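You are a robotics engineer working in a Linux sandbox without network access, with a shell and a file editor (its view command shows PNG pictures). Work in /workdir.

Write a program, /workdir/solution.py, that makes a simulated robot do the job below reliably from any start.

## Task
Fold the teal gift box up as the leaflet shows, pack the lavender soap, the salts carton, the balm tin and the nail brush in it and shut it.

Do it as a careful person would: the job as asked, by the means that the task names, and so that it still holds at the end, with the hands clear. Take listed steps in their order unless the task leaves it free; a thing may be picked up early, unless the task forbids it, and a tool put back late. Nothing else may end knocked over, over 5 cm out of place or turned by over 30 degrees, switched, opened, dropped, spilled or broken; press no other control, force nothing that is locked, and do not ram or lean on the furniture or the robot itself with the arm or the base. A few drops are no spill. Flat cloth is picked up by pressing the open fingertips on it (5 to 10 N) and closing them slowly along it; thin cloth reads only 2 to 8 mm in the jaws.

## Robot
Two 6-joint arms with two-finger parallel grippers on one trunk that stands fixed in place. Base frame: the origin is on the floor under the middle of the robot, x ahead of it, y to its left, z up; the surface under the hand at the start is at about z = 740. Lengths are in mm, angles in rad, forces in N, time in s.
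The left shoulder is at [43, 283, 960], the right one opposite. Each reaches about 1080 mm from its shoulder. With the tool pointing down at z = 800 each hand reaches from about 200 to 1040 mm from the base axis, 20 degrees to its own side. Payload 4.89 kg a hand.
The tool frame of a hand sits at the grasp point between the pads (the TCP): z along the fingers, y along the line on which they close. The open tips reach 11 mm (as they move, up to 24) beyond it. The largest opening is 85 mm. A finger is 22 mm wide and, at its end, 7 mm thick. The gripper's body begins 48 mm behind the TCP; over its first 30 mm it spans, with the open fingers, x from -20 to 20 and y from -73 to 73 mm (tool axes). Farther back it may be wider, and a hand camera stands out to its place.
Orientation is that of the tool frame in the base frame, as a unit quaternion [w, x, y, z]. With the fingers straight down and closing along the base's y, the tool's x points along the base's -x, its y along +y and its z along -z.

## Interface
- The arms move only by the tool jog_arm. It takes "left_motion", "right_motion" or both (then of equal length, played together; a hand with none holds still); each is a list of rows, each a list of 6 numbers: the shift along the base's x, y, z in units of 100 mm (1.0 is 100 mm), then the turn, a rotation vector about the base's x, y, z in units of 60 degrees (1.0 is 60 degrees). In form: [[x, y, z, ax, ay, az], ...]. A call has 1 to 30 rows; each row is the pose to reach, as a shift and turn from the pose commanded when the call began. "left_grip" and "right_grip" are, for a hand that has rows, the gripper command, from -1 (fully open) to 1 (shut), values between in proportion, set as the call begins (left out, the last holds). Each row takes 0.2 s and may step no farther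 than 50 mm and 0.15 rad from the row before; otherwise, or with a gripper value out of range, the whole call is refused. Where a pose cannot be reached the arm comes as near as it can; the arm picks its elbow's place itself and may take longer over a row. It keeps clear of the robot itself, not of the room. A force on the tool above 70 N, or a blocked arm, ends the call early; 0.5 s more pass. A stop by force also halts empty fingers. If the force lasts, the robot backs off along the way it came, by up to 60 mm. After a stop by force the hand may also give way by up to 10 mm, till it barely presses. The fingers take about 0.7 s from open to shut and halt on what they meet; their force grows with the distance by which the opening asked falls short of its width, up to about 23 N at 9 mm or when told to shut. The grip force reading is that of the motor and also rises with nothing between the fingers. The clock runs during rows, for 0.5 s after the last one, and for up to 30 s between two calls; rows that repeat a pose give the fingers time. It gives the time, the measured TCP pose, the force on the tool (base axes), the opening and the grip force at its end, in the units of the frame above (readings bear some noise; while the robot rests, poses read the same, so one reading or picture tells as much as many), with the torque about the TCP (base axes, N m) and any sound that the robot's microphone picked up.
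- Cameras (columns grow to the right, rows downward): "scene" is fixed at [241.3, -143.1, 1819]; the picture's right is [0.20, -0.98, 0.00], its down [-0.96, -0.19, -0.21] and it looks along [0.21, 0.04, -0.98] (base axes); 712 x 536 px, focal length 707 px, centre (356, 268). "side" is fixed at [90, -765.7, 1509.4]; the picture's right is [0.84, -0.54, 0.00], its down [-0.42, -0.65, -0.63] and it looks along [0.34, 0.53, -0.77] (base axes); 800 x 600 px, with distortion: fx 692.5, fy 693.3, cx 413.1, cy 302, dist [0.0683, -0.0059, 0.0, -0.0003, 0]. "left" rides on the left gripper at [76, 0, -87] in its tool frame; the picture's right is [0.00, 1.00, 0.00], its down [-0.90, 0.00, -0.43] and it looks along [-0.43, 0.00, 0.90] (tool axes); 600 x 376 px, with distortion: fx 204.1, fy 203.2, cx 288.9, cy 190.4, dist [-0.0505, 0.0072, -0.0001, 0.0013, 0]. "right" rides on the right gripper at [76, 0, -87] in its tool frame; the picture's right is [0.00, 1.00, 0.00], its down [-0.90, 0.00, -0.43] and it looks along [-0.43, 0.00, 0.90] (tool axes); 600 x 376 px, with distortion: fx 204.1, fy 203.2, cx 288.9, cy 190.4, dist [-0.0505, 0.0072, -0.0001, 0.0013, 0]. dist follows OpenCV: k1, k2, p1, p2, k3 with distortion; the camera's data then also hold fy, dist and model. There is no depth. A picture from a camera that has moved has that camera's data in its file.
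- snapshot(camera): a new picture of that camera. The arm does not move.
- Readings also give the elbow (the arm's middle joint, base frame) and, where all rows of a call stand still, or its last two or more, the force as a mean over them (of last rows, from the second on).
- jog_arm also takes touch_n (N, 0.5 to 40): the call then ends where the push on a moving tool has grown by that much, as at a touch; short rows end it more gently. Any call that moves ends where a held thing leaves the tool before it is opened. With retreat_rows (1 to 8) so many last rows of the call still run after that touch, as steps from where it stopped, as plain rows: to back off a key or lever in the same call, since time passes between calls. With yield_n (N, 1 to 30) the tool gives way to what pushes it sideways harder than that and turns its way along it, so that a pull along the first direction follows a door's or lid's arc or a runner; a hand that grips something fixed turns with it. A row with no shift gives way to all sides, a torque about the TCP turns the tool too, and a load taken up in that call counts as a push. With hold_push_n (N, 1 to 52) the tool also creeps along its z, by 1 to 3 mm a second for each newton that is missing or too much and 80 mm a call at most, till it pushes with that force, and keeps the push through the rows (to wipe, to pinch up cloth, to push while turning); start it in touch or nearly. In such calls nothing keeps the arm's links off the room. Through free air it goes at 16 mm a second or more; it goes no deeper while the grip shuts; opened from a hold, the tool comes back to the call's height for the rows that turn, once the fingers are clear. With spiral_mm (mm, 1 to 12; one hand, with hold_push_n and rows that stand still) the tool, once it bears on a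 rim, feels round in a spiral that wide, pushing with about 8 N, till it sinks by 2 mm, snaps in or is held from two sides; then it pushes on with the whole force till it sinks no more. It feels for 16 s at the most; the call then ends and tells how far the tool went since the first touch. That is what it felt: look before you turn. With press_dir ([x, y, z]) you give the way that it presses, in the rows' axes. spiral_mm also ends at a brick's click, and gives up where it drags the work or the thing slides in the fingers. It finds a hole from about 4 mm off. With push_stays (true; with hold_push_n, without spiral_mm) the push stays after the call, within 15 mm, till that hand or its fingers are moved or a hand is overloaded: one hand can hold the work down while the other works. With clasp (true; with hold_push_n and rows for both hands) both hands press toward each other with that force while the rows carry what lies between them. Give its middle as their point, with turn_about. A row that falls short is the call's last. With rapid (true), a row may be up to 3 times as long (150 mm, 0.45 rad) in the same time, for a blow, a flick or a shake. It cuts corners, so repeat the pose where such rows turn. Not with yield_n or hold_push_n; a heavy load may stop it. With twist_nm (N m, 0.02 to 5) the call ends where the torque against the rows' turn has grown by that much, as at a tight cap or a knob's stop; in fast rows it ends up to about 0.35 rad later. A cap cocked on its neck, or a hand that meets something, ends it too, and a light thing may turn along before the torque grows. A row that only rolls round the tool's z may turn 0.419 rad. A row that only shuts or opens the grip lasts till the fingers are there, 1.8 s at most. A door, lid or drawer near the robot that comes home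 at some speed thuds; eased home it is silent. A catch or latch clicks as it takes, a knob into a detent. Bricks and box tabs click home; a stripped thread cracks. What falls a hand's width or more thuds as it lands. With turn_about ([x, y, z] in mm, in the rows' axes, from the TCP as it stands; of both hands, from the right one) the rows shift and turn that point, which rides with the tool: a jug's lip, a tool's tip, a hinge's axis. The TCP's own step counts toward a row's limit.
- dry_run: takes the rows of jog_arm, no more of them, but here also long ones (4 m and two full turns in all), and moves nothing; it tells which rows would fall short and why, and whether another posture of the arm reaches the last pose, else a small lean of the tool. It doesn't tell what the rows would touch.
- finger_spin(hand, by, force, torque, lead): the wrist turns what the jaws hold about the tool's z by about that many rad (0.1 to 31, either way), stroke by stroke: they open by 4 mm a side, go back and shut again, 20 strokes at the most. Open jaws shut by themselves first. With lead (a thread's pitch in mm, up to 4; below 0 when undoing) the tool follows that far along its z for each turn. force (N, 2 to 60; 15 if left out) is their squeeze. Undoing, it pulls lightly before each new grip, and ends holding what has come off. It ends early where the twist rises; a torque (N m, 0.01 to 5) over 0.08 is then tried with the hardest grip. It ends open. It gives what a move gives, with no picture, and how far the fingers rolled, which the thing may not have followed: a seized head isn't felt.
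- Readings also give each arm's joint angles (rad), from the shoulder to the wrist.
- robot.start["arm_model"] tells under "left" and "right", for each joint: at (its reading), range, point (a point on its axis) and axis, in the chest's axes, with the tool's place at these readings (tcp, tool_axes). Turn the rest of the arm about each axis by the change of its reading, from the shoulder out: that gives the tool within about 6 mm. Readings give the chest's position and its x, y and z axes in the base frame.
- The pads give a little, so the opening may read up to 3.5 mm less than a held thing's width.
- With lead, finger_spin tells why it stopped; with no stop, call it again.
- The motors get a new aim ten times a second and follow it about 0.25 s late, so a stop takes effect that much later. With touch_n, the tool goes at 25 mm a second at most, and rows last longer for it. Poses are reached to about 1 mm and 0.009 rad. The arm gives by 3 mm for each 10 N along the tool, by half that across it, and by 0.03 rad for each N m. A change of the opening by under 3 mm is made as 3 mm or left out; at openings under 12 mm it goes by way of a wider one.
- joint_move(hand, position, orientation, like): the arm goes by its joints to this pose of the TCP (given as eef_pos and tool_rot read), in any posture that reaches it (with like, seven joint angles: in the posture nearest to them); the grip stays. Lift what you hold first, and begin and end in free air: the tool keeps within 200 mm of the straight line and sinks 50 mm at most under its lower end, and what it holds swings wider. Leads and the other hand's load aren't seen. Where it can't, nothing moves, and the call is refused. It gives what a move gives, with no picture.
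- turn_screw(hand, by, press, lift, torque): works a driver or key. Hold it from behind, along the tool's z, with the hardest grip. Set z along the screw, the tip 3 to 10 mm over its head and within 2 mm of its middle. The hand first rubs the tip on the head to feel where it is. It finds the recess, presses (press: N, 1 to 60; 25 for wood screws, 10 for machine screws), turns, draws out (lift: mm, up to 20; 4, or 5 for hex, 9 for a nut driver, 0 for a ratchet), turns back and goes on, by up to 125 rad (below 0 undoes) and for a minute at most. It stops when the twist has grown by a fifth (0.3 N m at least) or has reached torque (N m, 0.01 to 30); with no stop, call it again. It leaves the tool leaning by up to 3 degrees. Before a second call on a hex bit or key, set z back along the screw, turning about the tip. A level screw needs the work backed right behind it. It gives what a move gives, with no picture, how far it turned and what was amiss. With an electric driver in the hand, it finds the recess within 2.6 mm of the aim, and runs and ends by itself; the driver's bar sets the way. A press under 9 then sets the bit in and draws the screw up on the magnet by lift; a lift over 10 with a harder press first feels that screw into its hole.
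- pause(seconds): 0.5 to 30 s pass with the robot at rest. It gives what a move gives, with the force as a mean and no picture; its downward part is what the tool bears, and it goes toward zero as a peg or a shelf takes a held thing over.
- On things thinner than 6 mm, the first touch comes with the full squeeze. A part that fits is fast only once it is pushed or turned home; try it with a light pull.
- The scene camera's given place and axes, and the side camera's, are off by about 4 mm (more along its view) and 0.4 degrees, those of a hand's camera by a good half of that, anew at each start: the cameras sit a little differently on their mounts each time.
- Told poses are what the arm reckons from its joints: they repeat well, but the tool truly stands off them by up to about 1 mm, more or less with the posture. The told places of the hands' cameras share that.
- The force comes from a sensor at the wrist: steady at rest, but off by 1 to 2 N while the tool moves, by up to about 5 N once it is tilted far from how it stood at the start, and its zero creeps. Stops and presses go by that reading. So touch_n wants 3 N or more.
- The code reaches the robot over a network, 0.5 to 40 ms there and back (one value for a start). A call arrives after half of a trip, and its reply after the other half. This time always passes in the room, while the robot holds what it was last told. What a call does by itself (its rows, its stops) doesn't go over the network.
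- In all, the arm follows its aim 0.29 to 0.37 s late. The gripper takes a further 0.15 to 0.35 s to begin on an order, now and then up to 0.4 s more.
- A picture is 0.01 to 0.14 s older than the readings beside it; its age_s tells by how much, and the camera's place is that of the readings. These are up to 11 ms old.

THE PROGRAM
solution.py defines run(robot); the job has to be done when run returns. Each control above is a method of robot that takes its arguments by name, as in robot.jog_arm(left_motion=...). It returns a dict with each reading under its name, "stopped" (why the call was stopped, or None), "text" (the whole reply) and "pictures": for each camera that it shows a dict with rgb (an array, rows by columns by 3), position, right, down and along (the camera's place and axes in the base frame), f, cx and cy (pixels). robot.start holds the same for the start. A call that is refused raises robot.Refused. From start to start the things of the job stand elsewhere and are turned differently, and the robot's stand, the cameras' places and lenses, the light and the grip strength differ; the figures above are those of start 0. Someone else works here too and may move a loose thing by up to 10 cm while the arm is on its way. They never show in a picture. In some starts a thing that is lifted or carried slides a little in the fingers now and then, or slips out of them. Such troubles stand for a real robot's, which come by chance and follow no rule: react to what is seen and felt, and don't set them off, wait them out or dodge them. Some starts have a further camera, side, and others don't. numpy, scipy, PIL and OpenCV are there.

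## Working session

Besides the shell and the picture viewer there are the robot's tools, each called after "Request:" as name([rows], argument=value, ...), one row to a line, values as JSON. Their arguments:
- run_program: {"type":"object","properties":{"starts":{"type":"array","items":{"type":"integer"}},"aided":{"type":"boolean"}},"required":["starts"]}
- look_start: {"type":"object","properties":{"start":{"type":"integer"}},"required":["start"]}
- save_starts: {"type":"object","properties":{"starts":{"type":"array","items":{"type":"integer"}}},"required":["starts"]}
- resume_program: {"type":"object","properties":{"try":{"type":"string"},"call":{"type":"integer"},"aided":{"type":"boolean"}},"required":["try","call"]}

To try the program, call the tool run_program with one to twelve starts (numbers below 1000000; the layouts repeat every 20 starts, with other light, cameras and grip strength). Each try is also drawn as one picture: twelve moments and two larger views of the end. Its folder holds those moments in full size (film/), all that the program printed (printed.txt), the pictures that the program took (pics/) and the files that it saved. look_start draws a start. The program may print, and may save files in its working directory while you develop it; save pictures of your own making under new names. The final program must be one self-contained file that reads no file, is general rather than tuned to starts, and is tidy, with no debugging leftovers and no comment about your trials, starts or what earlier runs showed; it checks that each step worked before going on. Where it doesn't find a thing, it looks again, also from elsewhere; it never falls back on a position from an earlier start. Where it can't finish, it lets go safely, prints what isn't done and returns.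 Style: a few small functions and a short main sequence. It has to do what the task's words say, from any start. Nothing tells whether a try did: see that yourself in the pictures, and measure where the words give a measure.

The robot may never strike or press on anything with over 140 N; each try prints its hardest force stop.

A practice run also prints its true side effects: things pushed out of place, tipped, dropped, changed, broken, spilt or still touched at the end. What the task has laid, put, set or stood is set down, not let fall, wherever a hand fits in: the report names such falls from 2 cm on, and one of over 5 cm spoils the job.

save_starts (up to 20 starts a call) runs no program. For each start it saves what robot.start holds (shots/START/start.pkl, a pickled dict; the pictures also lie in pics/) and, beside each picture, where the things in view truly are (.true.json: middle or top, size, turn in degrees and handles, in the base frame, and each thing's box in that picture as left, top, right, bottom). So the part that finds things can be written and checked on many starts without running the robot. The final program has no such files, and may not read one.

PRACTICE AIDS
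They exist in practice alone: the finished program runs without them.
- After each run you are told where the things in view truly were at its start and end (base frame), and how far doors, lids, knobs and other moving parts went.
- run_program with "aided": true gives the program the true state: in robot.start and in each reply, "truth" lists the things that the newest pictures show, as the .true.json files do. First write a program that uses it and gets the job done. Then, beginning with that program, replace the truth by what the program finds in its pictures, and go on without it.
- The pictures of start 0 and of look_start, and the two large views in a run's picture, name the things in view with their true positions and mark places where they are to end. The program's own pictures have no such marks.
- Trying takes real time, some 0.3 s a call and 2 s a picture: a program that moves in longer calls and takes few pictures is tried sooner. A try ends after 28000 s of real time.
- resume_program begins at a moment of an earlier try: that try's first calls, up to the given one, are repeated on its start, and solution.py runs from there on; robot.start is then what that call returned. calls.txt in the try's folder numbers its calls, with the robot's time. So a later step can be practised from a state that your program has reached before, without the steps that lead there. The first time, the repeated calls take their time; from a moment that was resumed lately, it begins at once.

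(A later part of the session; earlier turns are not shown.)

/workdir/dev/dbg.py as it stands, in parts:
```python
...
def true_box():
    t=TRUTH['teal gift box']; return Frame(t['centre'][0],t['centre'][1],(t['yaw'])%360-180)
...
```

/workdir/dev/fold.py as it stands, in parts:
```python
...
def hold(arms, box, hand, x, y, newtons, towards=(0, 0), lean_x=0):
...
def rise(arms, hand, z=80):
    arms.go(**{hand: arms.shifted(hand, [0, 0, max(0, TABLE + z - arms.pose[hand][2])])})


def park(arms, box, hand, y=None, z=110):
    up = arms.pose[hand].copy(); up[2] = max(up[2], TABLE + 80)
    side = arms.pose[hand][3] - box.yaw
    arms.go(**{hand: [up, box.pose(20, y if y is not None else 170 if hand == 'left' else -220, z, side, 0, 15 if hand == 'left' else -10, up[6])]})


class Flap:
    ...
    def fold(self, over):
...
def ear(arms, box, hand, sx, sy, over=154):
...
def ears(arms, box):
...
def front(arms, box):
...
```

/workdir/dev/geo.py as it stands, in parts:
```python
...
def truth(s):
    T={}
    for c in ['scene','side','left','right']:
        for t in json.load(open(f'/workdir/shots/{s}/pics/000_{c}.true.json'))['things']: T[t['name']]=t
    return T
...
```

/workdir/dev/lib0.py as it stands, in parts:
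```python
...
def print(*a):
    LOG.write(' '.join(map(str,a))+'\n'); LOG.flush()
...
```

```bash
cd /workdir && ls && cat dev/core.py
```

```text
dev
last.sh
pics
runs
shots
solution.py
start0
v
import numpy as np
import cv2
from scipy.spatial.transform import Rotation

TABLE = 740.0
HANDS = ("left", "right")


class Trouble(Exception):
    """A step could not be done."""


def turn(x, y, z):
    return Rotation.from_rotvec(np.radians([x, y, z]))


def reach(opening):
    """How far the fingertips stand beyond the TCP at this opening."""
    return np.sqrt(57.15 ** 2 - (opening / 2 - 4.9) ** 2) - 32.3


def tcp_of(pose):
    """pose: fingertips' x, y, z; the camera's side (deg); the hand's lean to +x and +y (deg); the opening."""
    x, y, z, side, lean_x, lean_y, opening = pose
    rot = turn(-lean_y, lean_x, 0) * turn(0, 0, side - 180) * turn(0, 180, 0)
    return np.array([x, y, z]) - rot.apply([0, 0, reach(opening)]), rot


class Frame:
    """A place on the table, with a heading in degrees."""

    def __init__(self, x=0.0, y=0.0, yaw=0.0):
        self.origin, self.yaw, self.rot = np.array([x, y, TABLE]), yaw, turn(0, 0, yaw)

    def out(self, points):
        return self.origin + self.rot.apply(points)

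    def into(self, points):
        return self.rot.inv().apply(np.asarray(points) - self.origin)

    def pose(self, x, y, z, side, lean_x=0, lean_y=0, opening=0):
        lean = self.rot.apply([lean_x, lean_y, 0])
        return np.array([*self.out([x, y, z]), side + self.yaw, lean[0], lean[1], opening])


class Arms:
    """Moves the hands through lists of poses and keeps the last readings."""

    def __init__(self, robot):
        self.robot, self.reading = robot, robot.start
        self.aim, self.pose = {}, {}
        for hand in HANDS:
            self.resync(hand, 180, self.reading[hand + "_width"])

    def tcp(self, hand):
        w, x, y, z = self.reading[hand + "_tool_rot"]
        return np.array(self.reading[hand + "_eef_pos"], float), Rotation.from_quat([x, y, z, w])

    def tip(self, hand):
        at, rot = self.tcp(hand)
        return at + rot.apply([0, 0, reach(self.reading[hand + "_width"])])

    def force(self, hand):
        return np.array(self.reading[hand + "_wrist_force"], float)

    def resync(self, hand, side, opening):
        """Takes the measured pose as the commanded one."""
        at, rot = self.aim[hand] = self.tcp(hand)
        up = -rot.apply([0, 0, 1])
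        lean = np.degrees(up[:2] / np.sinc(np.arccos(min(up[2], 1)) / np.pi))
        camera = (turn(-lean[1], lean[0], 0).inv() * rot).apply([1, 0, 0])
        side += (np.degrees(np.arctan2(camera[1], camera[0])) - side + 180) % 360 - 180
        self.pose[hand] = np.array([*(at - up * reach(opening)), side, *lean, opening])

    def rows(self, paths, step):
        """Cuts the paths of one or both hands into rows of equal number."""
        rows = {hand: [self.pose[hand]] for hand in paths}
        for i in range(max(map(len, paths.values()))):
            legs = {hand: (rows[hand][-1], path[min(i, len(path) - 1)]) for hand, path in paths.items()}
            count = max(max(np.linalg.norm((b - a)[:3]) / step, np.linalg.norm((b - a)[3:6]) / 7.8, 1)
                        for a, b in legs.values())
            for hand, (a, b) in legs.items():
                rows[hand] += list(np.linspace(a, b, int(np.ceil(count)) + 1)[1:])
        return {hand: r[1:] for hand, r in rows.items()}

    def go(self, step=40, grip=None, touch=None, **paths):
        """Moves along the given poses, `step` mm a row. Returns True if a touch ended the move."""
        rows = self.rows({hand: np.atleast_2d(path) for hand, path in paths.items()}, step)
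        for first in range(0, len(next(iter(rows.values()))), 30):
            call = {"touch_n": touch} if touch else {}
            for hand in rows:
                at, rot = self.aim[hand]
                part = rows[hand][first:first + 30]
                tcps = [tcp_of(pose) for pose in part]
                call[hand + "_motion"] = [[*((p - at) / 100), *((r * rot.inv()).as_rotvec() * 3 / np.pi)] for p, r in tcps]
                call[hand + "_grip"] = max(-1.0, 1 - 2 * rows[hand][-1][6] / 85) if grip is None else grip
                self.aim[hand], self.pose[hand] = tcps[-1], part[-1]
            self.reading = self.robot.jog_arm(**call)
            if self.reading["stopped"]:
                for hand in rows:
                    self.resync(hand, self.pose[hand][3], self.pose[hand][6])
                if touch and "as much as was asked" in self.reading["stopped"]:
                    return True
                raise Trouble("the arm was stopped: " + self.reading["stopped"])
        return False

    def shifted(self, hand, shift):
        """The hand's commanded pose, shifted along the base's axes."""
        return self.pose[hand] + np.r_[shift, 0, 0, 0, 0]

    def look(self, camera):
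        return self.robot.snapshot(camera=camera)["pictures"][camera]
```

```bash
cd /workdir && cat dev/fold.py dev/e6.py dev/dbg.py && cat last.sh
```

```text
def sin(degrees):
    return np.sin(np.radians(degrees))


def cos(degrees):
    return np.cos(np.radians(degrees))


def dwell(arms, seconds=5):
    arms.reading = arms.robot.pause(seconds=seconds)


def holding(box, hand, x, y, z, lean_x=0):
    return box.pose(x, y, z, *((90, lean_x, 20) if hand == 'left' else (270, lean_x, -20)))


def hold(arms, box, hand, x, y, newtons, towards=(0, 0), lean_x=0):
    arms.go(**{hand: [holding(box, hand, x, y, z, lean_x) for z in (80, 14)]})
    wanted = arms.force(hand) + box.rot.apply([-towards[0], -towards[1], newtons])
    arms.go(**{hand: holding(box, hand, x, y, 6.5 - newtons / 2.8, lean_x)}, step=7)
    for _ in range(3):
        missing = wanted - arms.force(hand)
        if np.abs(missing).max() < max(2.5, newtons / 10) or 'MOCK' in globals(): break
        arms.go(**{hand: arms.shifted(hand, -missing / [2.8, 2.8, 3.2])})
    show(arms, box, 'held', hand)


def rise(arms, hand, z=80):
    arms.go(**{hand: arms.shifted(hand, [0, 0, max(0, TABLE + z - arms.pose[hand][2])])})


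def park(arms, box, hand, y=None, z=110):
    up = arms.pose[hand].copy(); up[2] = max(up[2], TABLE + 80)
    side = arms.pose[hand][3] - box.yaw
    arms.go(**{hand: [up, box.pose(20, y if y is not None else 170 if hand == 'left' else -220, z, side, 0, 15 if hand == 'left' else -10, up[6])]})


class Flap:
    def __init__(self, arms, box, hand, hinge, way, length, side, lean, half=11):
        self.__dict__.update(locals()); self.way = np.array(way)

    def at(self, u, z, lean=0, opening=0):
        return self.box.pose(*(self.hinge + self.way * (u + self.half + opening / 2)), z, self.side, *np.multiply(self.lean, lean), opening)

    def edge(self, a, inset, below, **k):
        return self.at((self.length - inset) * cos(a) + 1.5 * sin(a), (self.length - inset) * sin(a) - below, **k)

    def face(self, a):
        r = self.length - 11
        return self.at(r * cos(a) + 1.5 * sin(a), 1.5 + r * sin(a) - 1.5 * cos(a) + 2, 1)

    def go(self, poses, step=40):
        self.arms.go(step=step, **{self.hand: poses})

    def show(self, tag):
        show(self.arms, self.box, tag, self.hand)

    def load(self):
        return (self.arms.force(self.hand) - self.zero) @ self.box.rot.apply([*self.way, 0])

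    def prise(self, preload, angle):
        out = self.length + 7
        self.go([self.at(out, max(8, self.arms.pose[self.hand][2] - TABLE)), self.at(out, 8)]); self.zero = self.arms.force(self.hand)
        inset = preload / 2.4
        self.go([self.at(out, -3), self.edge(0, inset, 3)], 5)
        for _ in range(2):
            missing = preload - self.load()
            if abs(missing) < 2 or 'MOCK' in globals(): break
            inset += missing / 2.2; self.go(self.edge(0, inset, 3))
        self.show(f'preload {inset:.1f}')
        self.go([self.edge(a, inset, 2.5) for a in np.linspace(0, angle, int(angle * self.length / 160))[1:]]); self.show(f'prised')
        held = self.load() > 1.5 or 'MOCK' in globals()
        self.go([self.edge(a, -7, 0) for a in (angle, angle / 2)], 15); self.show('rest')
        return held

    def fold(self, over):
        self.go(self.at(self.length + 7, 80))
        if not any(self.prise(preload, 33) for preload in (18, 18, 21, 15)): raise Trouble('flap')
        self.go(self.at(self.length + 6, 1.5), 15)
        self.go([self.edge(a, 4, 8) for a in (14, 20, 26, 32, 39, 46)], 10); self.show('46')
        self.go([self.edge(a, 3, 9, lean=(a - 46) / 34) for a in (56, 68, 80)] + [self.face(a) for a in np.linspace(90, over, 8)], 10); self.show('over')
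        dwell(self.arms); self.show('dwelt')
        self.go([self.face(a) for a in np.linspace(over, 90, 5)] + [self.at(25, self.length - 9, 1), self.at(25, 80, 1)], 20); self.show('FOLDED')


def ear(arms, box, hand, sx, sy, over=154):
    def at(a, z=36, opening=0):
        return box.pose(sx * (81.5 - 40 * sin(a)), sy * (78.3 + 40 * cos(a)), z, 180 - sx * sy * (90 - a), 0, 0, opening)
    arms.go(**{hand: [at(-10, 80, 60), at(-10, 36, 60)]})
    arms.go(**{hand: [at(0)] * 6}); show(arms, box, 'grip', hand)
    arms.go(**{hand: [at(a) for a in np.linspace(0, 60, 9)[1:]]}); show(arms, box, 'ear60', hand)
    arms.go(**{hand: [at(a) for a in np.linspace(60, over, 14)[1:]]}); dwell(arms); show(arms, box, 'over', hand)
    arms.go(**{hand: [at(a) for a in np.linspace(over, 90, 10)[1:]]})
    arms.go(**{hand: [at(90, 36, 26)] * 4 + [at(90, 80, 26)]}); show(arms, box, 'EAR', hand)


def drag(arms, box, goal, y=150):
    L = lambda b, z: b.pose(0, y, z, 150, 0, 8)
    R = lambda b, z: b.pose(40, -240, z, 240, 10, 0)
    arms.go(left=[L(box, max(80, arms.pose['left'][2] - TABLE)), L(box, 14)], right=[R(box, max(80, arms.pose['right'][2] - TABLE)), R(box, 14)])
    arms.go(left=L(box, -1), right=R(box, 0.5), step=5); show(arms, box, 'pressed', *HANDS)
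    way = [Frame(*(box.origin + (goal.origin - box.origin) * f)[:2], box.yaw * (1 - f)) for f in np.linspace(0, 1, 7)[1:]]
    arms.go(left=[L(b, -1) for b in way], right=[R(b, 0.5) for b in way], step=12); show(arms, goal, 'dragged', *HANDS)
    arms.go(left=L(goal, 80), right=R(goal, 80)); mock_box(goal)


def side(arms, box, sx, over):
    arms.go(left=box.pose(100 * sx, 110, 80, 180, 0, 10))
    hold(arms, box, 'right', 0, -25, 42, (7 * sx, 0))
    Flap(arms, box, 'left', (81.5 * sx, 35), (sx, 0), 51.1, 180, (0, 18)).fold(over)
    arms.go(left=box.pose(100 * sx, 130, 80, 180, 0, 10)); rise(arms, 'right')


def ears(arms, box):
    park(arms, box, 'right', -130)
    hold(arms, box, 'left', -40, 60, 20)
    ear(arms, box, 'right', 1, -1)
    rise(arms, 'left'); box = true_box()
    arms.go(left=box.pose(-90, 20, 80, 90), right=holding(box, 'right', 55, -40, 80, 15))
    hold(arms, box, 'right', 55, -20, 20, lean_x=15)
    ear(arms, box, 'left', -1, -1); ear(arms, box, 'left', -1, 1)
    rise(arms, 'right'); box = true_box()
    hold(arms, box, 'right', 0, -160, 25)
    ear(arms, box, 'left', 1, 1)
    rise(arms, 'right')


def front(arms, box):
    arms.go(left=box.pose(0, 200, 80, 180))
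    hold(arms, box, 'right', 0, -25, 35, (0, 3))
    f = Flap(arms, box, 'left', (0, 81.5), (0, 1), 107.5, 180, (0, 0), 7)
    f.prise(11, 27)
    if not any(f.prise(preload, 58) for preload in (10, 11, 9)): raise Trouble('front')
    f.go([f.at(122, 55, opening=50)] * 3 + [f.at(115, 26, opening=50)], 20)
    f.go([f.edge(a, 3, 12, opening=50) for a in (22, 28, 35, 42, 50, 58)], 10); f.show('58')
    f.go([f.edge(a, 3, 12, opening=50) for a in (66, 74, 82, 90)], 10); f.show('90')
    for aa in ((5, 10, 20), (30, 40, 50), (60, 70, 80, 90)):
        f.go([f.at(1.5 * cos(a) - 44 * sin(a), 52.8 + 44 * cos(a) + 1.5 * sin(a), opening=50) for a in aa], 8); f.show(f'over{aa[-1]}')
    for a, opening in ((0, 50), (20, 47), (40, 40), (60, 30)):
        pad = 74.9 - 38 * cos(a) - 1.5 * sin(a)
        f.go([box.pose(0, pad + opening / 2, 52.8 - 38 * sin(a) + 1.5 * cos(a), 180, 0, 0, opening)], 6); f.show(f'down{a}')
    f.go([box.pose(0, 78.2, 15, 180, 0, 0, 0)] * 5, 4); f.show('pinched')
    dwell(arms, 3); f.show('dwelt')
    f.go([box.pose(0, 78.2, 17, 180, 0, 0, 40)] * 4); f.show('opened')
    f.go(box.pose(0, 78.2, 90, 180, 0, 0, 40)); rise(arms, 'right'); f.show('FRONT')


def lid_flaps(arms, box):
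    park(arms, box, 'right', -260)
    hold(arms, box, 'left', 0, -165, 42, (7, 0))
    Flap(arms, box, 'right', (77, -235), (1, 0), 42.5, 180, (0, -18)).fold(162)
    arms.go(right=box.pose(60, -300, 80, 240, 0, -18)); rise(arms, 'left'); box = true_box()
    arms.go(left=box.pose(-100, -150, 80, 90))
    hold(arms, box, 'right', 20, -262, 42, (-7, 0), 5)
    Flap(arms, box, 'left', (-77, -200), (-1, 0), 42.5, 180, (0, 18)).fold(162)
    rise(arms, 'right'); box = true_box(); arms.go(right=box.pose(10, -340, 80, 270, 5, -10))
    hold(arms, box, 'left', 0, -190, 42, (0, -7))
    Flap(arms, box, 'right', (10, -285.5), (0, -1), 42.5, 270, (5, -15)).fold(168)
    rise(arms, 'left')
def run(robot):
    arms = Arms(Spy(robot)); box = true_box(); edge = true_edge(box)
    over = 150 if int(box.origin[0]) in (458, 332) else 163
    arms.go(left=arms.shifted('left', [0, 0, 1075 - arms.pose['left'][2]]), right=arms.shifted('right', [0, 0, 1075 - arms.pose['right'][2]]))
    y = box.origin[1] - 20
    drag(arms, box, Frame(edge + 155, y, 0))
    side(arms, true_box(), 1, over)
    drag(arms, true_box(), Frame(edge + 188, y, 0))
    side(arms, true_box(), -1, over)
    ears(arms, true_box()); arms.look('left')
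    front(arms, true_box()); arms.look('left')
    if 'MOCK' in globals():
        drag(arms, true_box(), Frame(edge + 170, y + 110, 0), 20)
        lid_flaps(arms, true_box())
import time
np.set_printoptions(precision=1, suppress=True, linewidth=200)
LOG=open('log.txt','a')
def log(*a):
    LOG.write(' '.join(map(str,a))+'\n'); LOG.flush()
TRUTH={}; FRESH=[]; SHOWN={}
class Spy:
    def __init__(s,robot):
        s._r=robot; s.start=robot.start; s.n=0; s.note(robot.start)
    def note(s,rep):
        for t in rep.get('truth') or []: TRUTH[t['name']]=t
        FRESH[:]=[t['name'] for t in rep.get('truth') or []]
        ex=[l[:200] for l in rep.get('text','').split('\n') if not l.startswith(('left_','right_','left joints','right joints','chest','clock','stops so','taken'))]
        if ex and s.n: log('   #%d'%s.n,ex)
        return rep
    def __getattr__(s,name):
        def call(**kw):
            s.n+=1
            return s.note(getattr(s._r,name)(**kw))
        return call
def true_box():
    t=TRUTH['teal gift box']; return Frame(t['centre'][0],t['centre'][1],(t['yaw'])%360-180)
def short(n): return {'back wall':'bw','front wall':'fw','wall top':'top','inner wall':'iw','lid':'lid','lid flap':'flap'}.get(n[14:]) or ''.join(w[0] for w in n.split()[3:])
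def angles(): return {short(n):TRUTH[n]['now'] for n in FRESH if 'now' in TRUTH[n]}
def show(arms,box,tag,*hands):
    o=f"[{tag}] #{arms.robot.n} t={arms.reading['clock']}"
    for h in hands:
        o+=f" {h[0]}:%.0f,%.0f,%.0f F%.0f,%.0f,%.0f"%(*box.into(arms.tip(h))+0.01,*box.rot.inv().apply(arms.force(h)).round()+0)
        if arms.reading[h+'_width']>0.5: o+=f" w{arms.reading[h+'_width']:.0f}"
    if 'teal gift box' in TRUTH:
        t=TRUTH['teal gift box']
        d=box.into(t['centre'])[:2]; a=t['yaw']%360-180-box.yaw
        if np.abs(d).max()>1.5 or abs(a)>1.2 or t['tilt']: o+=f" box({d[0]:.0f},{d[1]:.0f},{a:.0f})"+(f" tilt{t['tilt']:.0f}" if t['tilt'] else '')
    for k,v in angles().items():
        if abs(v-SHOWN.get(k,0))>=1.5 or (tag.isupper() and abs(v)>=1.5): o+=f" {k}={v:.0f}"; SHOWN[k]=v
    log(o)
def mock_box(f):
    if 'MOCK' in globals(): MOCK.T['teal gift box'].update(centre=[*f.origin[:2],741],yaw=f.yaw+180); TRUTH['teal gift box']=MOCK.T['teal gift box']
EDGES={(458, -221): 305, (392, -102): 205, (494, -26): 355, (439, -42): 305, (447, -225): 255, (526, -197): 355, (344, -129): 205, (413, -136): 255, (434, -106): 305, (461, 11): 255, (382, -195): 205, (395, -162): 255, (332, -205): 205, (391, -23): 205, (404, -120): 255, (346, -56): 205, (378, -41): 255, (351, -148): 205, (526, -126): 355, (406, -95): 255}
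def true_edge(box): return EDGES[min(EDGES,key=lambda k:np.hypot(*(box.origin[:2]-k)))]
#!/bin/bash
# ./last.sh [pattern] [startfilter]
n=$(ls runs | tail -1 | cut -d_ -f1)
for d in runs/${n}_start${2:-*}; do echo "== $d"; cat $(find $d -name log.txt) | sed 's/ t=[0-9.]*//; s/  */ /g; s/\[ /[/g; s/\. / /g; s/\.\]/]/g' | grep -E "${1:-.}"; done; date
```

```bash
cd /workdir && cat dev/mock.py dev/geo.py
```

```text
"""Kinematic stand-in: python3 dev/mock.py START [file]; reports reach, joint limits, clearances."""
import sys,pickle,json,os,runpy,copy,numpy as np
from scipy.spatial.transform import Rotation as Ro
sys.path.insert(0,os.path.dirname(__file__)); from geo import truth
EDGE={0:305,1:205,2:355,3:305,4:255,5:355,6:205,7:255,8:305,9:255,10:205,11:255,12:205,13:205,14:255,15:205,16:255,17:205,18:355,19:255}
IDX=[0,1,3,4,5,6]
class Arm:
    def __init__(s,m):
        s.at=np.array(m['at'])[IDX]; s.rng=np.array(m['range'])[IDX]
        s.pt=np.array(m['point'])[IDX]+[0,0,960]; s.ax=np.array(m['axis'])[IDX]; s.ax/=np.linalg.norm(s.ax,axis=1)[:,None]
        s.tcp=np.array(m['tcp'])+[0,0,960]; s.R=Ro.from_matrix(np.array(m['tool_axes']).T).as_matrix(); s.q=s.at.copy()
    def fk(s,q):
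        R=np.eye(3);t=np.zeros(3);P=[];A=[]
        for p,a,d in zip(s.pt,s.ax,q-s.at):
            P.append(R@p+t);A.append(R@a)
            Ri=Ro.from_rotvec(a*d).as_matrix(); t=R@(p-Ri@p)+t; R=R@Ri
        return R@s.tcp+t,R@s.R,np.array(P),np.array(A)
    def ik(s,p,R):
        q=s.q.copy()
        for i in range(30):
            x,Rx,P,A=s.fk(q); e=np.r_[p-x,300*Ro.from_matrix(R@Rx.T).as_rotvec()]
            if np.linalg.norm(e)<.05:break
            J=np.vstack([np.cross(A,x-P).T,300*A.T]); q=np.clip(q+np.linalg.solve(J.T@J+25*np.eye(6),J.T@e),*s.rng.T)
        s.q=q; return np.linalg.norm(e)
    def balls(s,w):
        x,R,P,A=s.fk(s.q); B=[];N=[]
        def cap(n,a,b,r):
            k=int(np.linalg.norm(b-a)/(r*.6))+2
            for u in np.linspace(0,1,k): B.append([*(a+(b-a)*u),r]);N.append(n)
        T=lambda *v:x+R@np.array(v,float)
        W=T(0,0,-242); w1=P[4]; ax=(P[3]-w1)/np.linalg.norm(P[3]-w1)
        cap('upper',P[1],P[2]-ax*131,54); cap('elbow',P[2]-ax*160,P[2]+ax*10,58); cap('fore',P[2],P[3],42)
        cap('w1',P[3]+ax*15,w1,42); cap('w2',w1+(w1-W)*.2,W,42); cap('w3',T(0,0,-260),T(0,0,-110),42)
        cap('cam',T(76,0,-100),T(76,0,-100),29); cap('mount',T(30,0,-130),T(70,0,-115),12)
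        e=np.sqrt(57.15**2-(w/2-4.9)**2)-32.3; o=48+w/85*8
        cap('body',T(0,-o,-66),T(0,o,-66),20); cap('body',T(0,-25,-90),T(0,25,-90),28)
        for g in(-1,1):
            cap('link',T(0,g*o,-60),T(0,g*(w/2+12),e-42),14); cap('finger',T(0,g*(w/2+4),e-40),T(0,g*(w/2+3),e-8),9)
        return np.array(B),N
class Refused(Exception):pass
class Mock:
    Refused=Refused
    def __init__(s,n):
        s.start=pickle.load(open(f'/workdir/shots/{n}/start.pkl','rb')); s.T=truth(n); s.start['truth']=list(s.T.values()); s.edge=EDGE[n]
        s.a={h:Arm(s.start['arm_model'][h]) for h in('left','right')}; s.rd={k:v for k,v in s.start.items() if k not in('pictures','arm_model')}
        s.cmd={h:(np.array(s.rd[h+'_eef_pos']),Ro.from_quat(np.roll(s.rd[h+'_tool_rot'],-1))) for h in s.a}; s.n=0; s.warn=float(os.environ.get('WARN',15)); s.agg={}
    def room(s,B,N):
        e=s.edge; p=B[:,:3]; r=B[:,3]; out={}
        def seg(a,b):
            a=np.array(a,float);d=np.array(b)-a;q=p[:,[0,2]]-a;u=np.clip(q@d/(d@d),0,1);return np.linalg.norm(q-u[:,None]*d,axis=1)
        out['boat']=np.minimum(seg((e+545,740),(e+405,1005)),seg((e+340,740),(e+405,1005)))-r; out['gift']=seg((e+335,740),(e+470,1005))-r
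        arm=np.array([n in('upper',) for n in N]); fin=np.array([n in('finger','link') for n in N])
        out['trunk']=np.where(arm,999,np.hypot(np.maximum(p[:,0]-162,0),np.maximum(p[:,2]-797,0))-r)
        out['table']=np.where(fin,999,p[:,2]-740-r)
        return {k:(v.min(),N[v.argmin()]) for k,v in out.items()}
    def jog_arm(s,**k):
        s.n+=1; H=[h for h in s.a if h+'_motion' in k]; n=len(k[H[0]+'_motion']); assert 1<=n<=30 and all(len(k[h+'_motion'])==n for h in H)
        json.dumps(k); worst={}; c0=dict(s.cmd)
        for h in H:
            if h+'_grip' in k: assert -1<=k[h+'_grip']<=1; s.rd[h+'_width']=round(42.5*(1-k[h+'_grip']),1)
        for i in range(n):
            for h in H:
                r=np.array(k[h+'_motion'][i]); p=c0[h][0]+r[:3]*100; R=Ro.from_rotvec(r[3:]*np.pi/3)*c0[h][1]
                assert np.linalg.norm(p-s.cmd[h][0])<=50,('step',s.n,i,p-s.cmd[h][0]); assert (R*s.cmd[h][1].inv()).magnitude()<=.15,('turn',s.n,i)
                s.cmd[h]=(p,R); q0=s.a[h].q.copy(); err=s.a[h].ik(p,R.as_matrix())
                if err>1: worst[h+' UNREACHED']=(-err,str(p.round())); s.a[h].q=q0
                if abs(np.sin(s.a[h].q[4]))<.3: worst[h+' wrist singular']=(0,str(s.a[h].q.round(2)))
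            b={h:s.a[h].balls(s.rd[h+'_width']) for h in s.a}; (L,NL),(Rr,NR)=b['left'],b['right']
            D=np.linalg.norm(L[:,None,:3]-Rr[None,:,:3],axis=2)-L[:,None,3]-Rr[None,:,3]; u,v=np.unravel_index(D.argmin(),D.shape)
            cand={'arms':(D.min(),NL[u]+'/'+NR[v])}
            for h in H: cand.update({h[0]+'-'+kk:vv for kk,vv in s.room(*b[h]).items()})
            for kk,vv in cand.items():
                if vv[0]<worst.get(kk,(s.warn,))[0]: worst[kk]=vv
        if worst:
            f=sys._getframe(1); st=[]
            while f:
                if f.f_code.co_filename.endswith(FILE) and f.f_code.co_name not in('go','call'): st.append(f'{f.f_code.co_name}:{f.f_lineno}')
                f=f.f_back
            st=[x for x in st if not x.startswith('<')]
            for kk,v in worst.items():
                key=(st[-2] if len(st)>1 else st[0],kk)
                if v[0]<s.agg.get(key,(1e9,))[0]: s.agg[key]=(v[0],v[1],st[0],s.n)
        for h in s.a:
            s.rd[h+'_eef_pos']=list(s.cmd[h][0]); s.rd[h+'_tool_rot']=list(np.roll(s.cmd[h][1].as_quat(),1))
            w=s.rd[h+'_width']; z=(s.cmd[h][0]+s.cmd[h][1].apply([0,0,np.sqrt(57.15**2-(w/2-4.9)**2)-32.3]))[2]
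            s.rd[h+'_wrist_force']=[0,0,max(0,(745-z)*3.)]
        s.rd['clock']=round(s.rd['clock']+.5+.2*n,1); s.rd['text']=''; s.rd['truth']=list(s.T.values())
        return copy.deepcopy(s.rd)
    def pause(s,seconds): s.rd['clock']+=seconds; return copy.deepcopy(s.rd)
    def snapshot(s,camera): s.n+=1; return {'pictures':{camera:s.start['pictures'][camera]},'text':'','stopped':None,'truth':list(s.T.values())}
if __name__=='__main__':
    FILE=sys.argv[2] if len(sys.argv)>2 else 'solution.py'
    os.makedirs('/tmp/mock',exist_ok=True); path=os.path.abspath(FILE); os.chdir('/tmp/mock')
    for n in sys.argv[1].split(','):
        m=Mock(int(n)); runpy.run_path(path,init_globals={'MOCK':m})['run'](m); print('--- start',n,'edge',m.edge,'calls',m.n,'time',m.rd['clock'])
        for (top,kk),v in list(m.agg.items())[:10]: print(f'  {top} {v[2]} #{v[3]} {kk} {v[0]:.0f} {v[1]}')
import json,numpy as np,pickle,cv2
from collections import defaultdict
np.set_printoptions(precision=1,suppress=True)
D=defaultdict(list)
def truth(s):
    T={}
    for c in ['scene','side','left','right']:
        for t in json.load(open(f'/workdir/shots/{s}/pics/000_{c}.true.json'))['things']: T[t['name']]=t
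    return T
def proj(p,P):
    P=P-p['position']
    x=P@p['right'];y=P@p['down'];z=P@p['along']
    x=x/z;y=y/z
    if 'dist' in p:
        k1,k2,p1,p2,k3=p['dist'];r2=x*x+y*y;d=1+k1*r2+k2*r2*r2+k3*r2**3
        x,y=x*d+2*p1*x*y+p2*(r2+2*x*x),y*d+p1*(r2+2*y*y)+2*p2*x*y
    return x*p['f']+p['cx'],y*p.get('fy',p['f'])+p['cy']
def rect(p,O,U,V,W,H,sc):
    u,v=np.meshgrid(np.arange(int(W*sc))/sc,np.arange(int(H*sc))/sc)
    x,y=proj(p,O+u[...,None]*U+v[...,None]*V)
    return cv2.remap(p['rgb'][:,:,::-1],x.astype('f4'),y.astype('f4'),cv2.INTER_CUBIC)
def loadpic(f):
    p=json.load(open(f[:-4]+'.json'))
    p={k:(np.array(v) if isinstance(v,list) else v) for k,v in p.items()}
    p['rgb']=cv2.imread(f)[:,:,::-1]
    return p
if __name__=='__main__':
  for s in range(20):
    T=truth(s); b=T['teal gift box']; a=np.radians(b['yaw']-180)
    R=np.array([[np.cos(a),np.sin(a),0],[-np.sin(a),np.cos(a),0],[0,0,1]])
    for n,t in T.items():
        if 'pivot' in t and 'gift' in n:
            D[n].append(np.r_[R@(np.array(t['centre'])-b['centre']),R@(np.array(t['pivot'])-b['centre'])])
  for n,v in D.items(): print(n,len(v),np.mean(v,0),np.std(v,0))
```

View /workdir/start0/pics/000_scene.png

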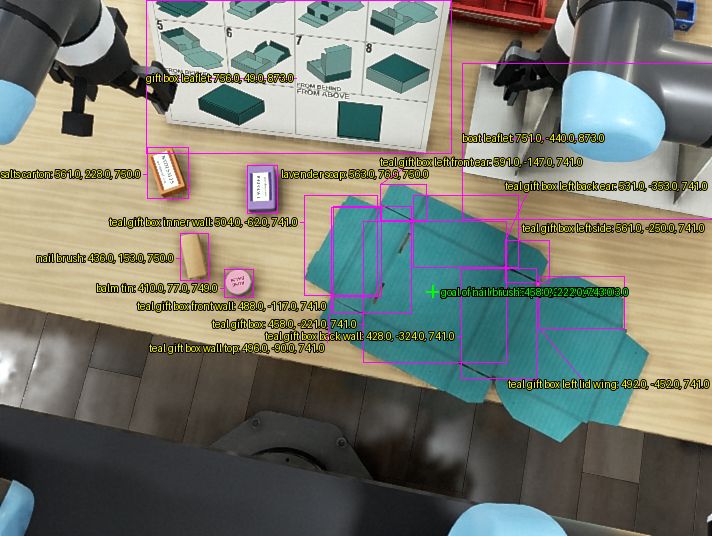

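```bash
cd /workdir && ls v runs pics | head -100; time python3 dev/mock.py 0,12,5,7
```

```text
pics:

runs:
002_start0
003_start5
004_start12
004_start18
004_start5
005_start18
006_start18
007_start18
008_start0
008_start12
009_start0
009_start12
010_start0
011_start12
011_start5
011_start7
012_start0
012_start12
012_start5
012_start7

v:
a.png
b.png
sc0.png
sc12.png
sc16.png
sc4.png
sc8.png
--- start 0 edge 305 calls 144 time 296.8
  ears:275 ear:246 #54 arms -31 w3/w2
--- start 12 edge 205 calls 144 time 297.0
  ears:275 ear:246 #54 arms -31 w3/w2
  lid_flaps:309 fold:231 #122 arms -43 cam/upper
  lid_flaps:310 lid_flaps:310 #132 arms -23 cam/upper
  lid_flaps:311 hold:172 #133 arms -9 cam/upper
--- start 5 edge 355 calls 144 time 296.4
  ears:275 ear:246 #54 arms -31 w3/w2
--- start 7 edge 255 calls 144 time 298.0
  ears:275 ear:246 #54 arms -29 w3/w2
real	0m11.153s
user	0m11.240s
sys	0m0.079s
```

```bash
cd /workdir && python3 - <<'E'
import re
s=open('dev/fold.py').read()
a=s.index('def ears('); b=s.index('def front(')
s=s[:a]+'''def ears(arms, box):
    park(arms, box, 'right', -130)
    hold(arms, box, 'left', -40, 60, 20)
    ear(arms, box, 'right', 1, -1)
    rise(arms, 'left'); box = true_box()
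    hold(arms, box, 'right', 55, -265, 25, lean_x=10)
    ear(arms, box, 'left', -1, -1); ear(arms, box, 'left', -1, 1); ear(arms, box, 'left', 1, 1)
    rise(arms, 'right')


'''+s[b:]
s=s.replace("Flap(arms, box, 'left', (-77, -200), (-1, 0), 42.5, 180, (0, 18))","Flap(arms, box, 'left', (-77, -200), (-1, 0), 42.5, 0, (0, 18))")
open('dev/fold.py','w').write(s)
E
cat dev/core.py dev/dbg.py dev/fold.py dev/e6.py > solution.py; python3 dev/mock.py 0,12,5,7,13
```

```text
--- start 0 edge 305 calls 140 time 293.0
--- start 12 edge 205 calls 140 time 293.2
  ears:274 ear:243 #50 arms 11 w2/upper
  lid_flaps:305 fold:231 #118 arms -20 w2/upper
--- start 5 edge 355 calls 140 time 292.6
--- start 7 edge 255 calls 140 time 294.2
--- start 13 edge 205 calls 140 time 292.6
```

```bash
cd /workdir && python3 - <<'E'
import sys; sys.path.insert(0,'dev')
from geo import *
T=truth(0)
for n,t in T.items():
    if 'gift box ' not in n or 'lid' in n: print(t)
for s in range(20):
    T=truth(s); b=T['teal gift box']
    print(s,np.round(b['centre'][:2]),round(b['yaw']%360-180),[(n[:6],*np.round(T[n]['centre'][:2]).astype(int).tolist(),round(T[n].get('yaw',0)),*np.round(T[n]['size']).astype(int).tolist()) for n in ('lavender soap','salts carton','balm tin','nail brush') if n in T])
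E
```

```text
{'name': 'teal gift box', 'centre': [458.0, -221.0, 741.0], 'size': [163.0, 163.0, 3.0], 'yaw': 164.0, 'tilt': 0, 'foot_top_z': [740.0, 743.0], 'box': [275, -13, 406, 95]}
{'name': 'lavender soap', 'centre': [563.0, 76.0, 750.0], 'size': [72.0, 44.0, 21.0], 'yaw': 14.0, 'tilt': 0, 'foot_top_z': [740.0, 761.0], 'box': [473, 74, 512, 123]}
{'name': 'salts carton', 'centre': [561.0, 228.0, 750.0], 'size': [70.0, 40.0, 20.0], 'yaw': -148.0, 'tilt': 0, 'foot_top_z': [740.0, 760.0], 'box': [550, 75, 588, 124]}
{'name': 'balm tin', 'centre': [410.0, 77.0, 749.0], 'size': [41.0, 41.0, 19.0], 'yaw': 114.0, 'tilt': 0, 'foot_top_z': [740.0, 759.0], 'box': [510, -7, 547, 12]}
{'name': 'nail brush', 'centre': [436.0, 153.0, 750.0], 'size': [70.0, 30.0, 21.0], 'yaw': -154.0, 'tilt': 0, 'foot_top_z': [740.0, 761.0], 'box': [550, -6, 589, 43]}
{'name': 'boat leaflet', 'centre': [751.0, -440.0, 873.0], 'size': [420.0, 193.0, 265.0], 'yaw': 90.0, 'tilt': 0, 'foot_top_z': [740.0, 1005.0], 'box': [-22, 145, 361, 258]}
{'name': 'teal gift box left lid wing', 'centre': [492.0, -452.0, 741.0], 'handles': [[504.0, -467.0, 741.0]], 'moves': 'turns', 'axis': [-0.28, -0.96, 0.0], 'pivot': [474.0, -443.0, 741.0], 'now': 0.0, 'shut_open': [90.0, 0.0], 'box': [158, 24, 243, 73]}
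0 [ 458. -221.] -16 [('lavend', 563, 76, 14, 72, 44, 21), ('salts ', 561, 228, -148, 70, 40, 20), ('balm t', 410, 77, 114, 41, 41, 19), ('nail b', 436, 153, -154, 70, 30, 21)]
1 [ 392. -102.] -5 [('lavend', 420, 197, -19, 72, 44, 21), ('salts ', 447, 331, 118, 70, 40, 20), ('balm t', 329, 225, -59, 41, 41, 19), ('nail b', 370, 320, 85, 70, 30, 21)]
2 [494. -26.] 13 [('lavend', 628, 192, 106, 72, 44, 21), ('salts ', 543, 213, -132, 70, 40, 20), ('balm t', 437, 223, 134, 41, 41, 19), ('nail b', 520, 365, -27, 70, 30, 21)]
3 [439. -42.] 13 [('lavend', 397, 198, 50, 72, 44, 21), ('salts ', 599, 185, 7, 70, 40, 20), ('balm t', 499, 371, -45, 41, 41, 19), ('nail b', 492, 247, -42, 70, 30, 21)]
4 [ 447. -225.] 6 [('lavend', 494, 271, -120, 72, 44, 21), ('salts ', 388, 111, 76, 70, 40, 20), ('balm t', 500, 126, -60, 41, 41, 19), ('nail b', 454, 192, 8, 70, 30, 21)]
5 [ 526. -197.] 10 [('lavend', 622, 38, -101, 72, 44, 21), ('salts ', 510, 58, 57, 70, 40, 20), ('balm t', 464, 150, -43, 41, 41, 19), ('nail b', 601, 198, 112, 70, 30, 21)]
6 [ 344. -129.] 6 [('lavend', 470, 149, -114, 72, 44, 21), ('salts ', 404, 342, -17, 70, 40, 20), ('balm t', 459, 232, 69, 41, 41, 19), ('nail b', 509, 357, 27, 70, 30, 21)]
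7 [ 413. -136.] -20 [('lavend', 539, 167, -66, 72, 44, 21), ('salts ', 402, 297, 46, 70, 40, 20), ('balm t', 336, 150, 70, 41, 41, 19), ('nail b', 322, 352, 101, 70, 30, 21)]
8 [ 434. -106.] -7 [('lavend', 496, 168, -112, 72, 44, 21), ('salts ', 576, 257, -171, 70, 40, 20), ('balm t', 410, 164, -111, 41, 41, 19), ('nail b', 418, 313, 66, 70, 30, 21)]
9 [461.  11.] 5 [('lavend', 291, 201, 81, 72, 44, 21), ('salts ', 377, 381, -48, 70, 40, 20), ('balm t', 563, 310, -73, 41, 41, 19), ('nail b', 406, 285, -100, 70, 30, 21)]
10 [ 382. -195.] -15 [('lavend', 353, 91, 167, 72, 44, 21), ('salts ', 252, 95, -26, 70, 40, 20), ('balm t', 469, 108, 48, 41, 41, 19), ('nail b', 320, 213, -22, 70, 30, 21)]
11 [ 395. -162.] -14 [('lavend', 387, 142, -78, 72, 44, 21), ('salts ', 484, 83, -18, 70, 40, 20), ('balm t', 468, 179, -28, 41, 41, 19), ('nail b', 319, 48, -138, 70, 30, 21)]
12 [ 332. -205.] -5 [('lavend', 485, 184, -102, 72, 44, 21), ('salts ', 384, 204, 163, 70, 40, 20), ('balm t', 277, 190, 50, 41, 41, 19), ('nail b', 439, 45, 36, 70, 30, 21)]
13 [391. -23.] 5 [('lavend', 476, 197, -134, 72, 44, 21), ('salts ', 462, 302, -86, 70, 40, 20), ('balm t', 390, 239, -56, 41, 41, 19), ('nail b', 277, 216, -21, 70, 30, 21)]
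14 [ 404. -120.] 10 [('lavend', 519, 376, 165, 72, 44, 21), ('salts ', 519, 217, 150, 70, 40, 20), ('balm t', 329, 146, 128, 41, 41, 19), ('nail b', 412, 331, 102, 70, 30, 21)]
15 [346. -56.] 7 [('lavend', 496, 111, 88, 72, 44, 21), ('salts ', 417, 284, -128, 70, 40, 20), ('balm t', 306, 247, 39, 41, 41, 19), ('nail b', 475, 206, 168, 70, 30, 21)]
16 [378. -41.] 5 [('lavend', 327, 318, 83, 72, 44, 21), ('salts ', 468, 180, -2, 70, 40, 20), ('balm t', 385, 217, 23, 41, 41, 19), ('nail b', 296, 178, 107, 70, 30, 21)]
17 [ 351. -148.] 16 [('lavend', 339, 117, -151, 72, 44, 21), ('salts ', 446, 160, 105, 70, 40, 20), ('balm t', 388, 238, 101, 41, 41, 19), ('nail b', 286, 241, -84, 70, 30, 21)]
18 [ 526. -126.] -6 [('lavend', 650, 294, 175, 72, 44, 21), ('salts ', 641, 148, 62, 70, 40, 20), ('balm t', 658, 66, -179, 41, 41, 19), ('nail b', 534, 141, 47, 70, 30, 21)]
19 [406. -95.] -17 [('lavend', 480, 154, -76, 72, 44, 21), ('salts ', 496, 351, 80, 70, 40, 20), ('balm t', 376, 219, 82, 41, 41, 19), ('nail b', 388, 320, -154, 70, 30, 21)]
```

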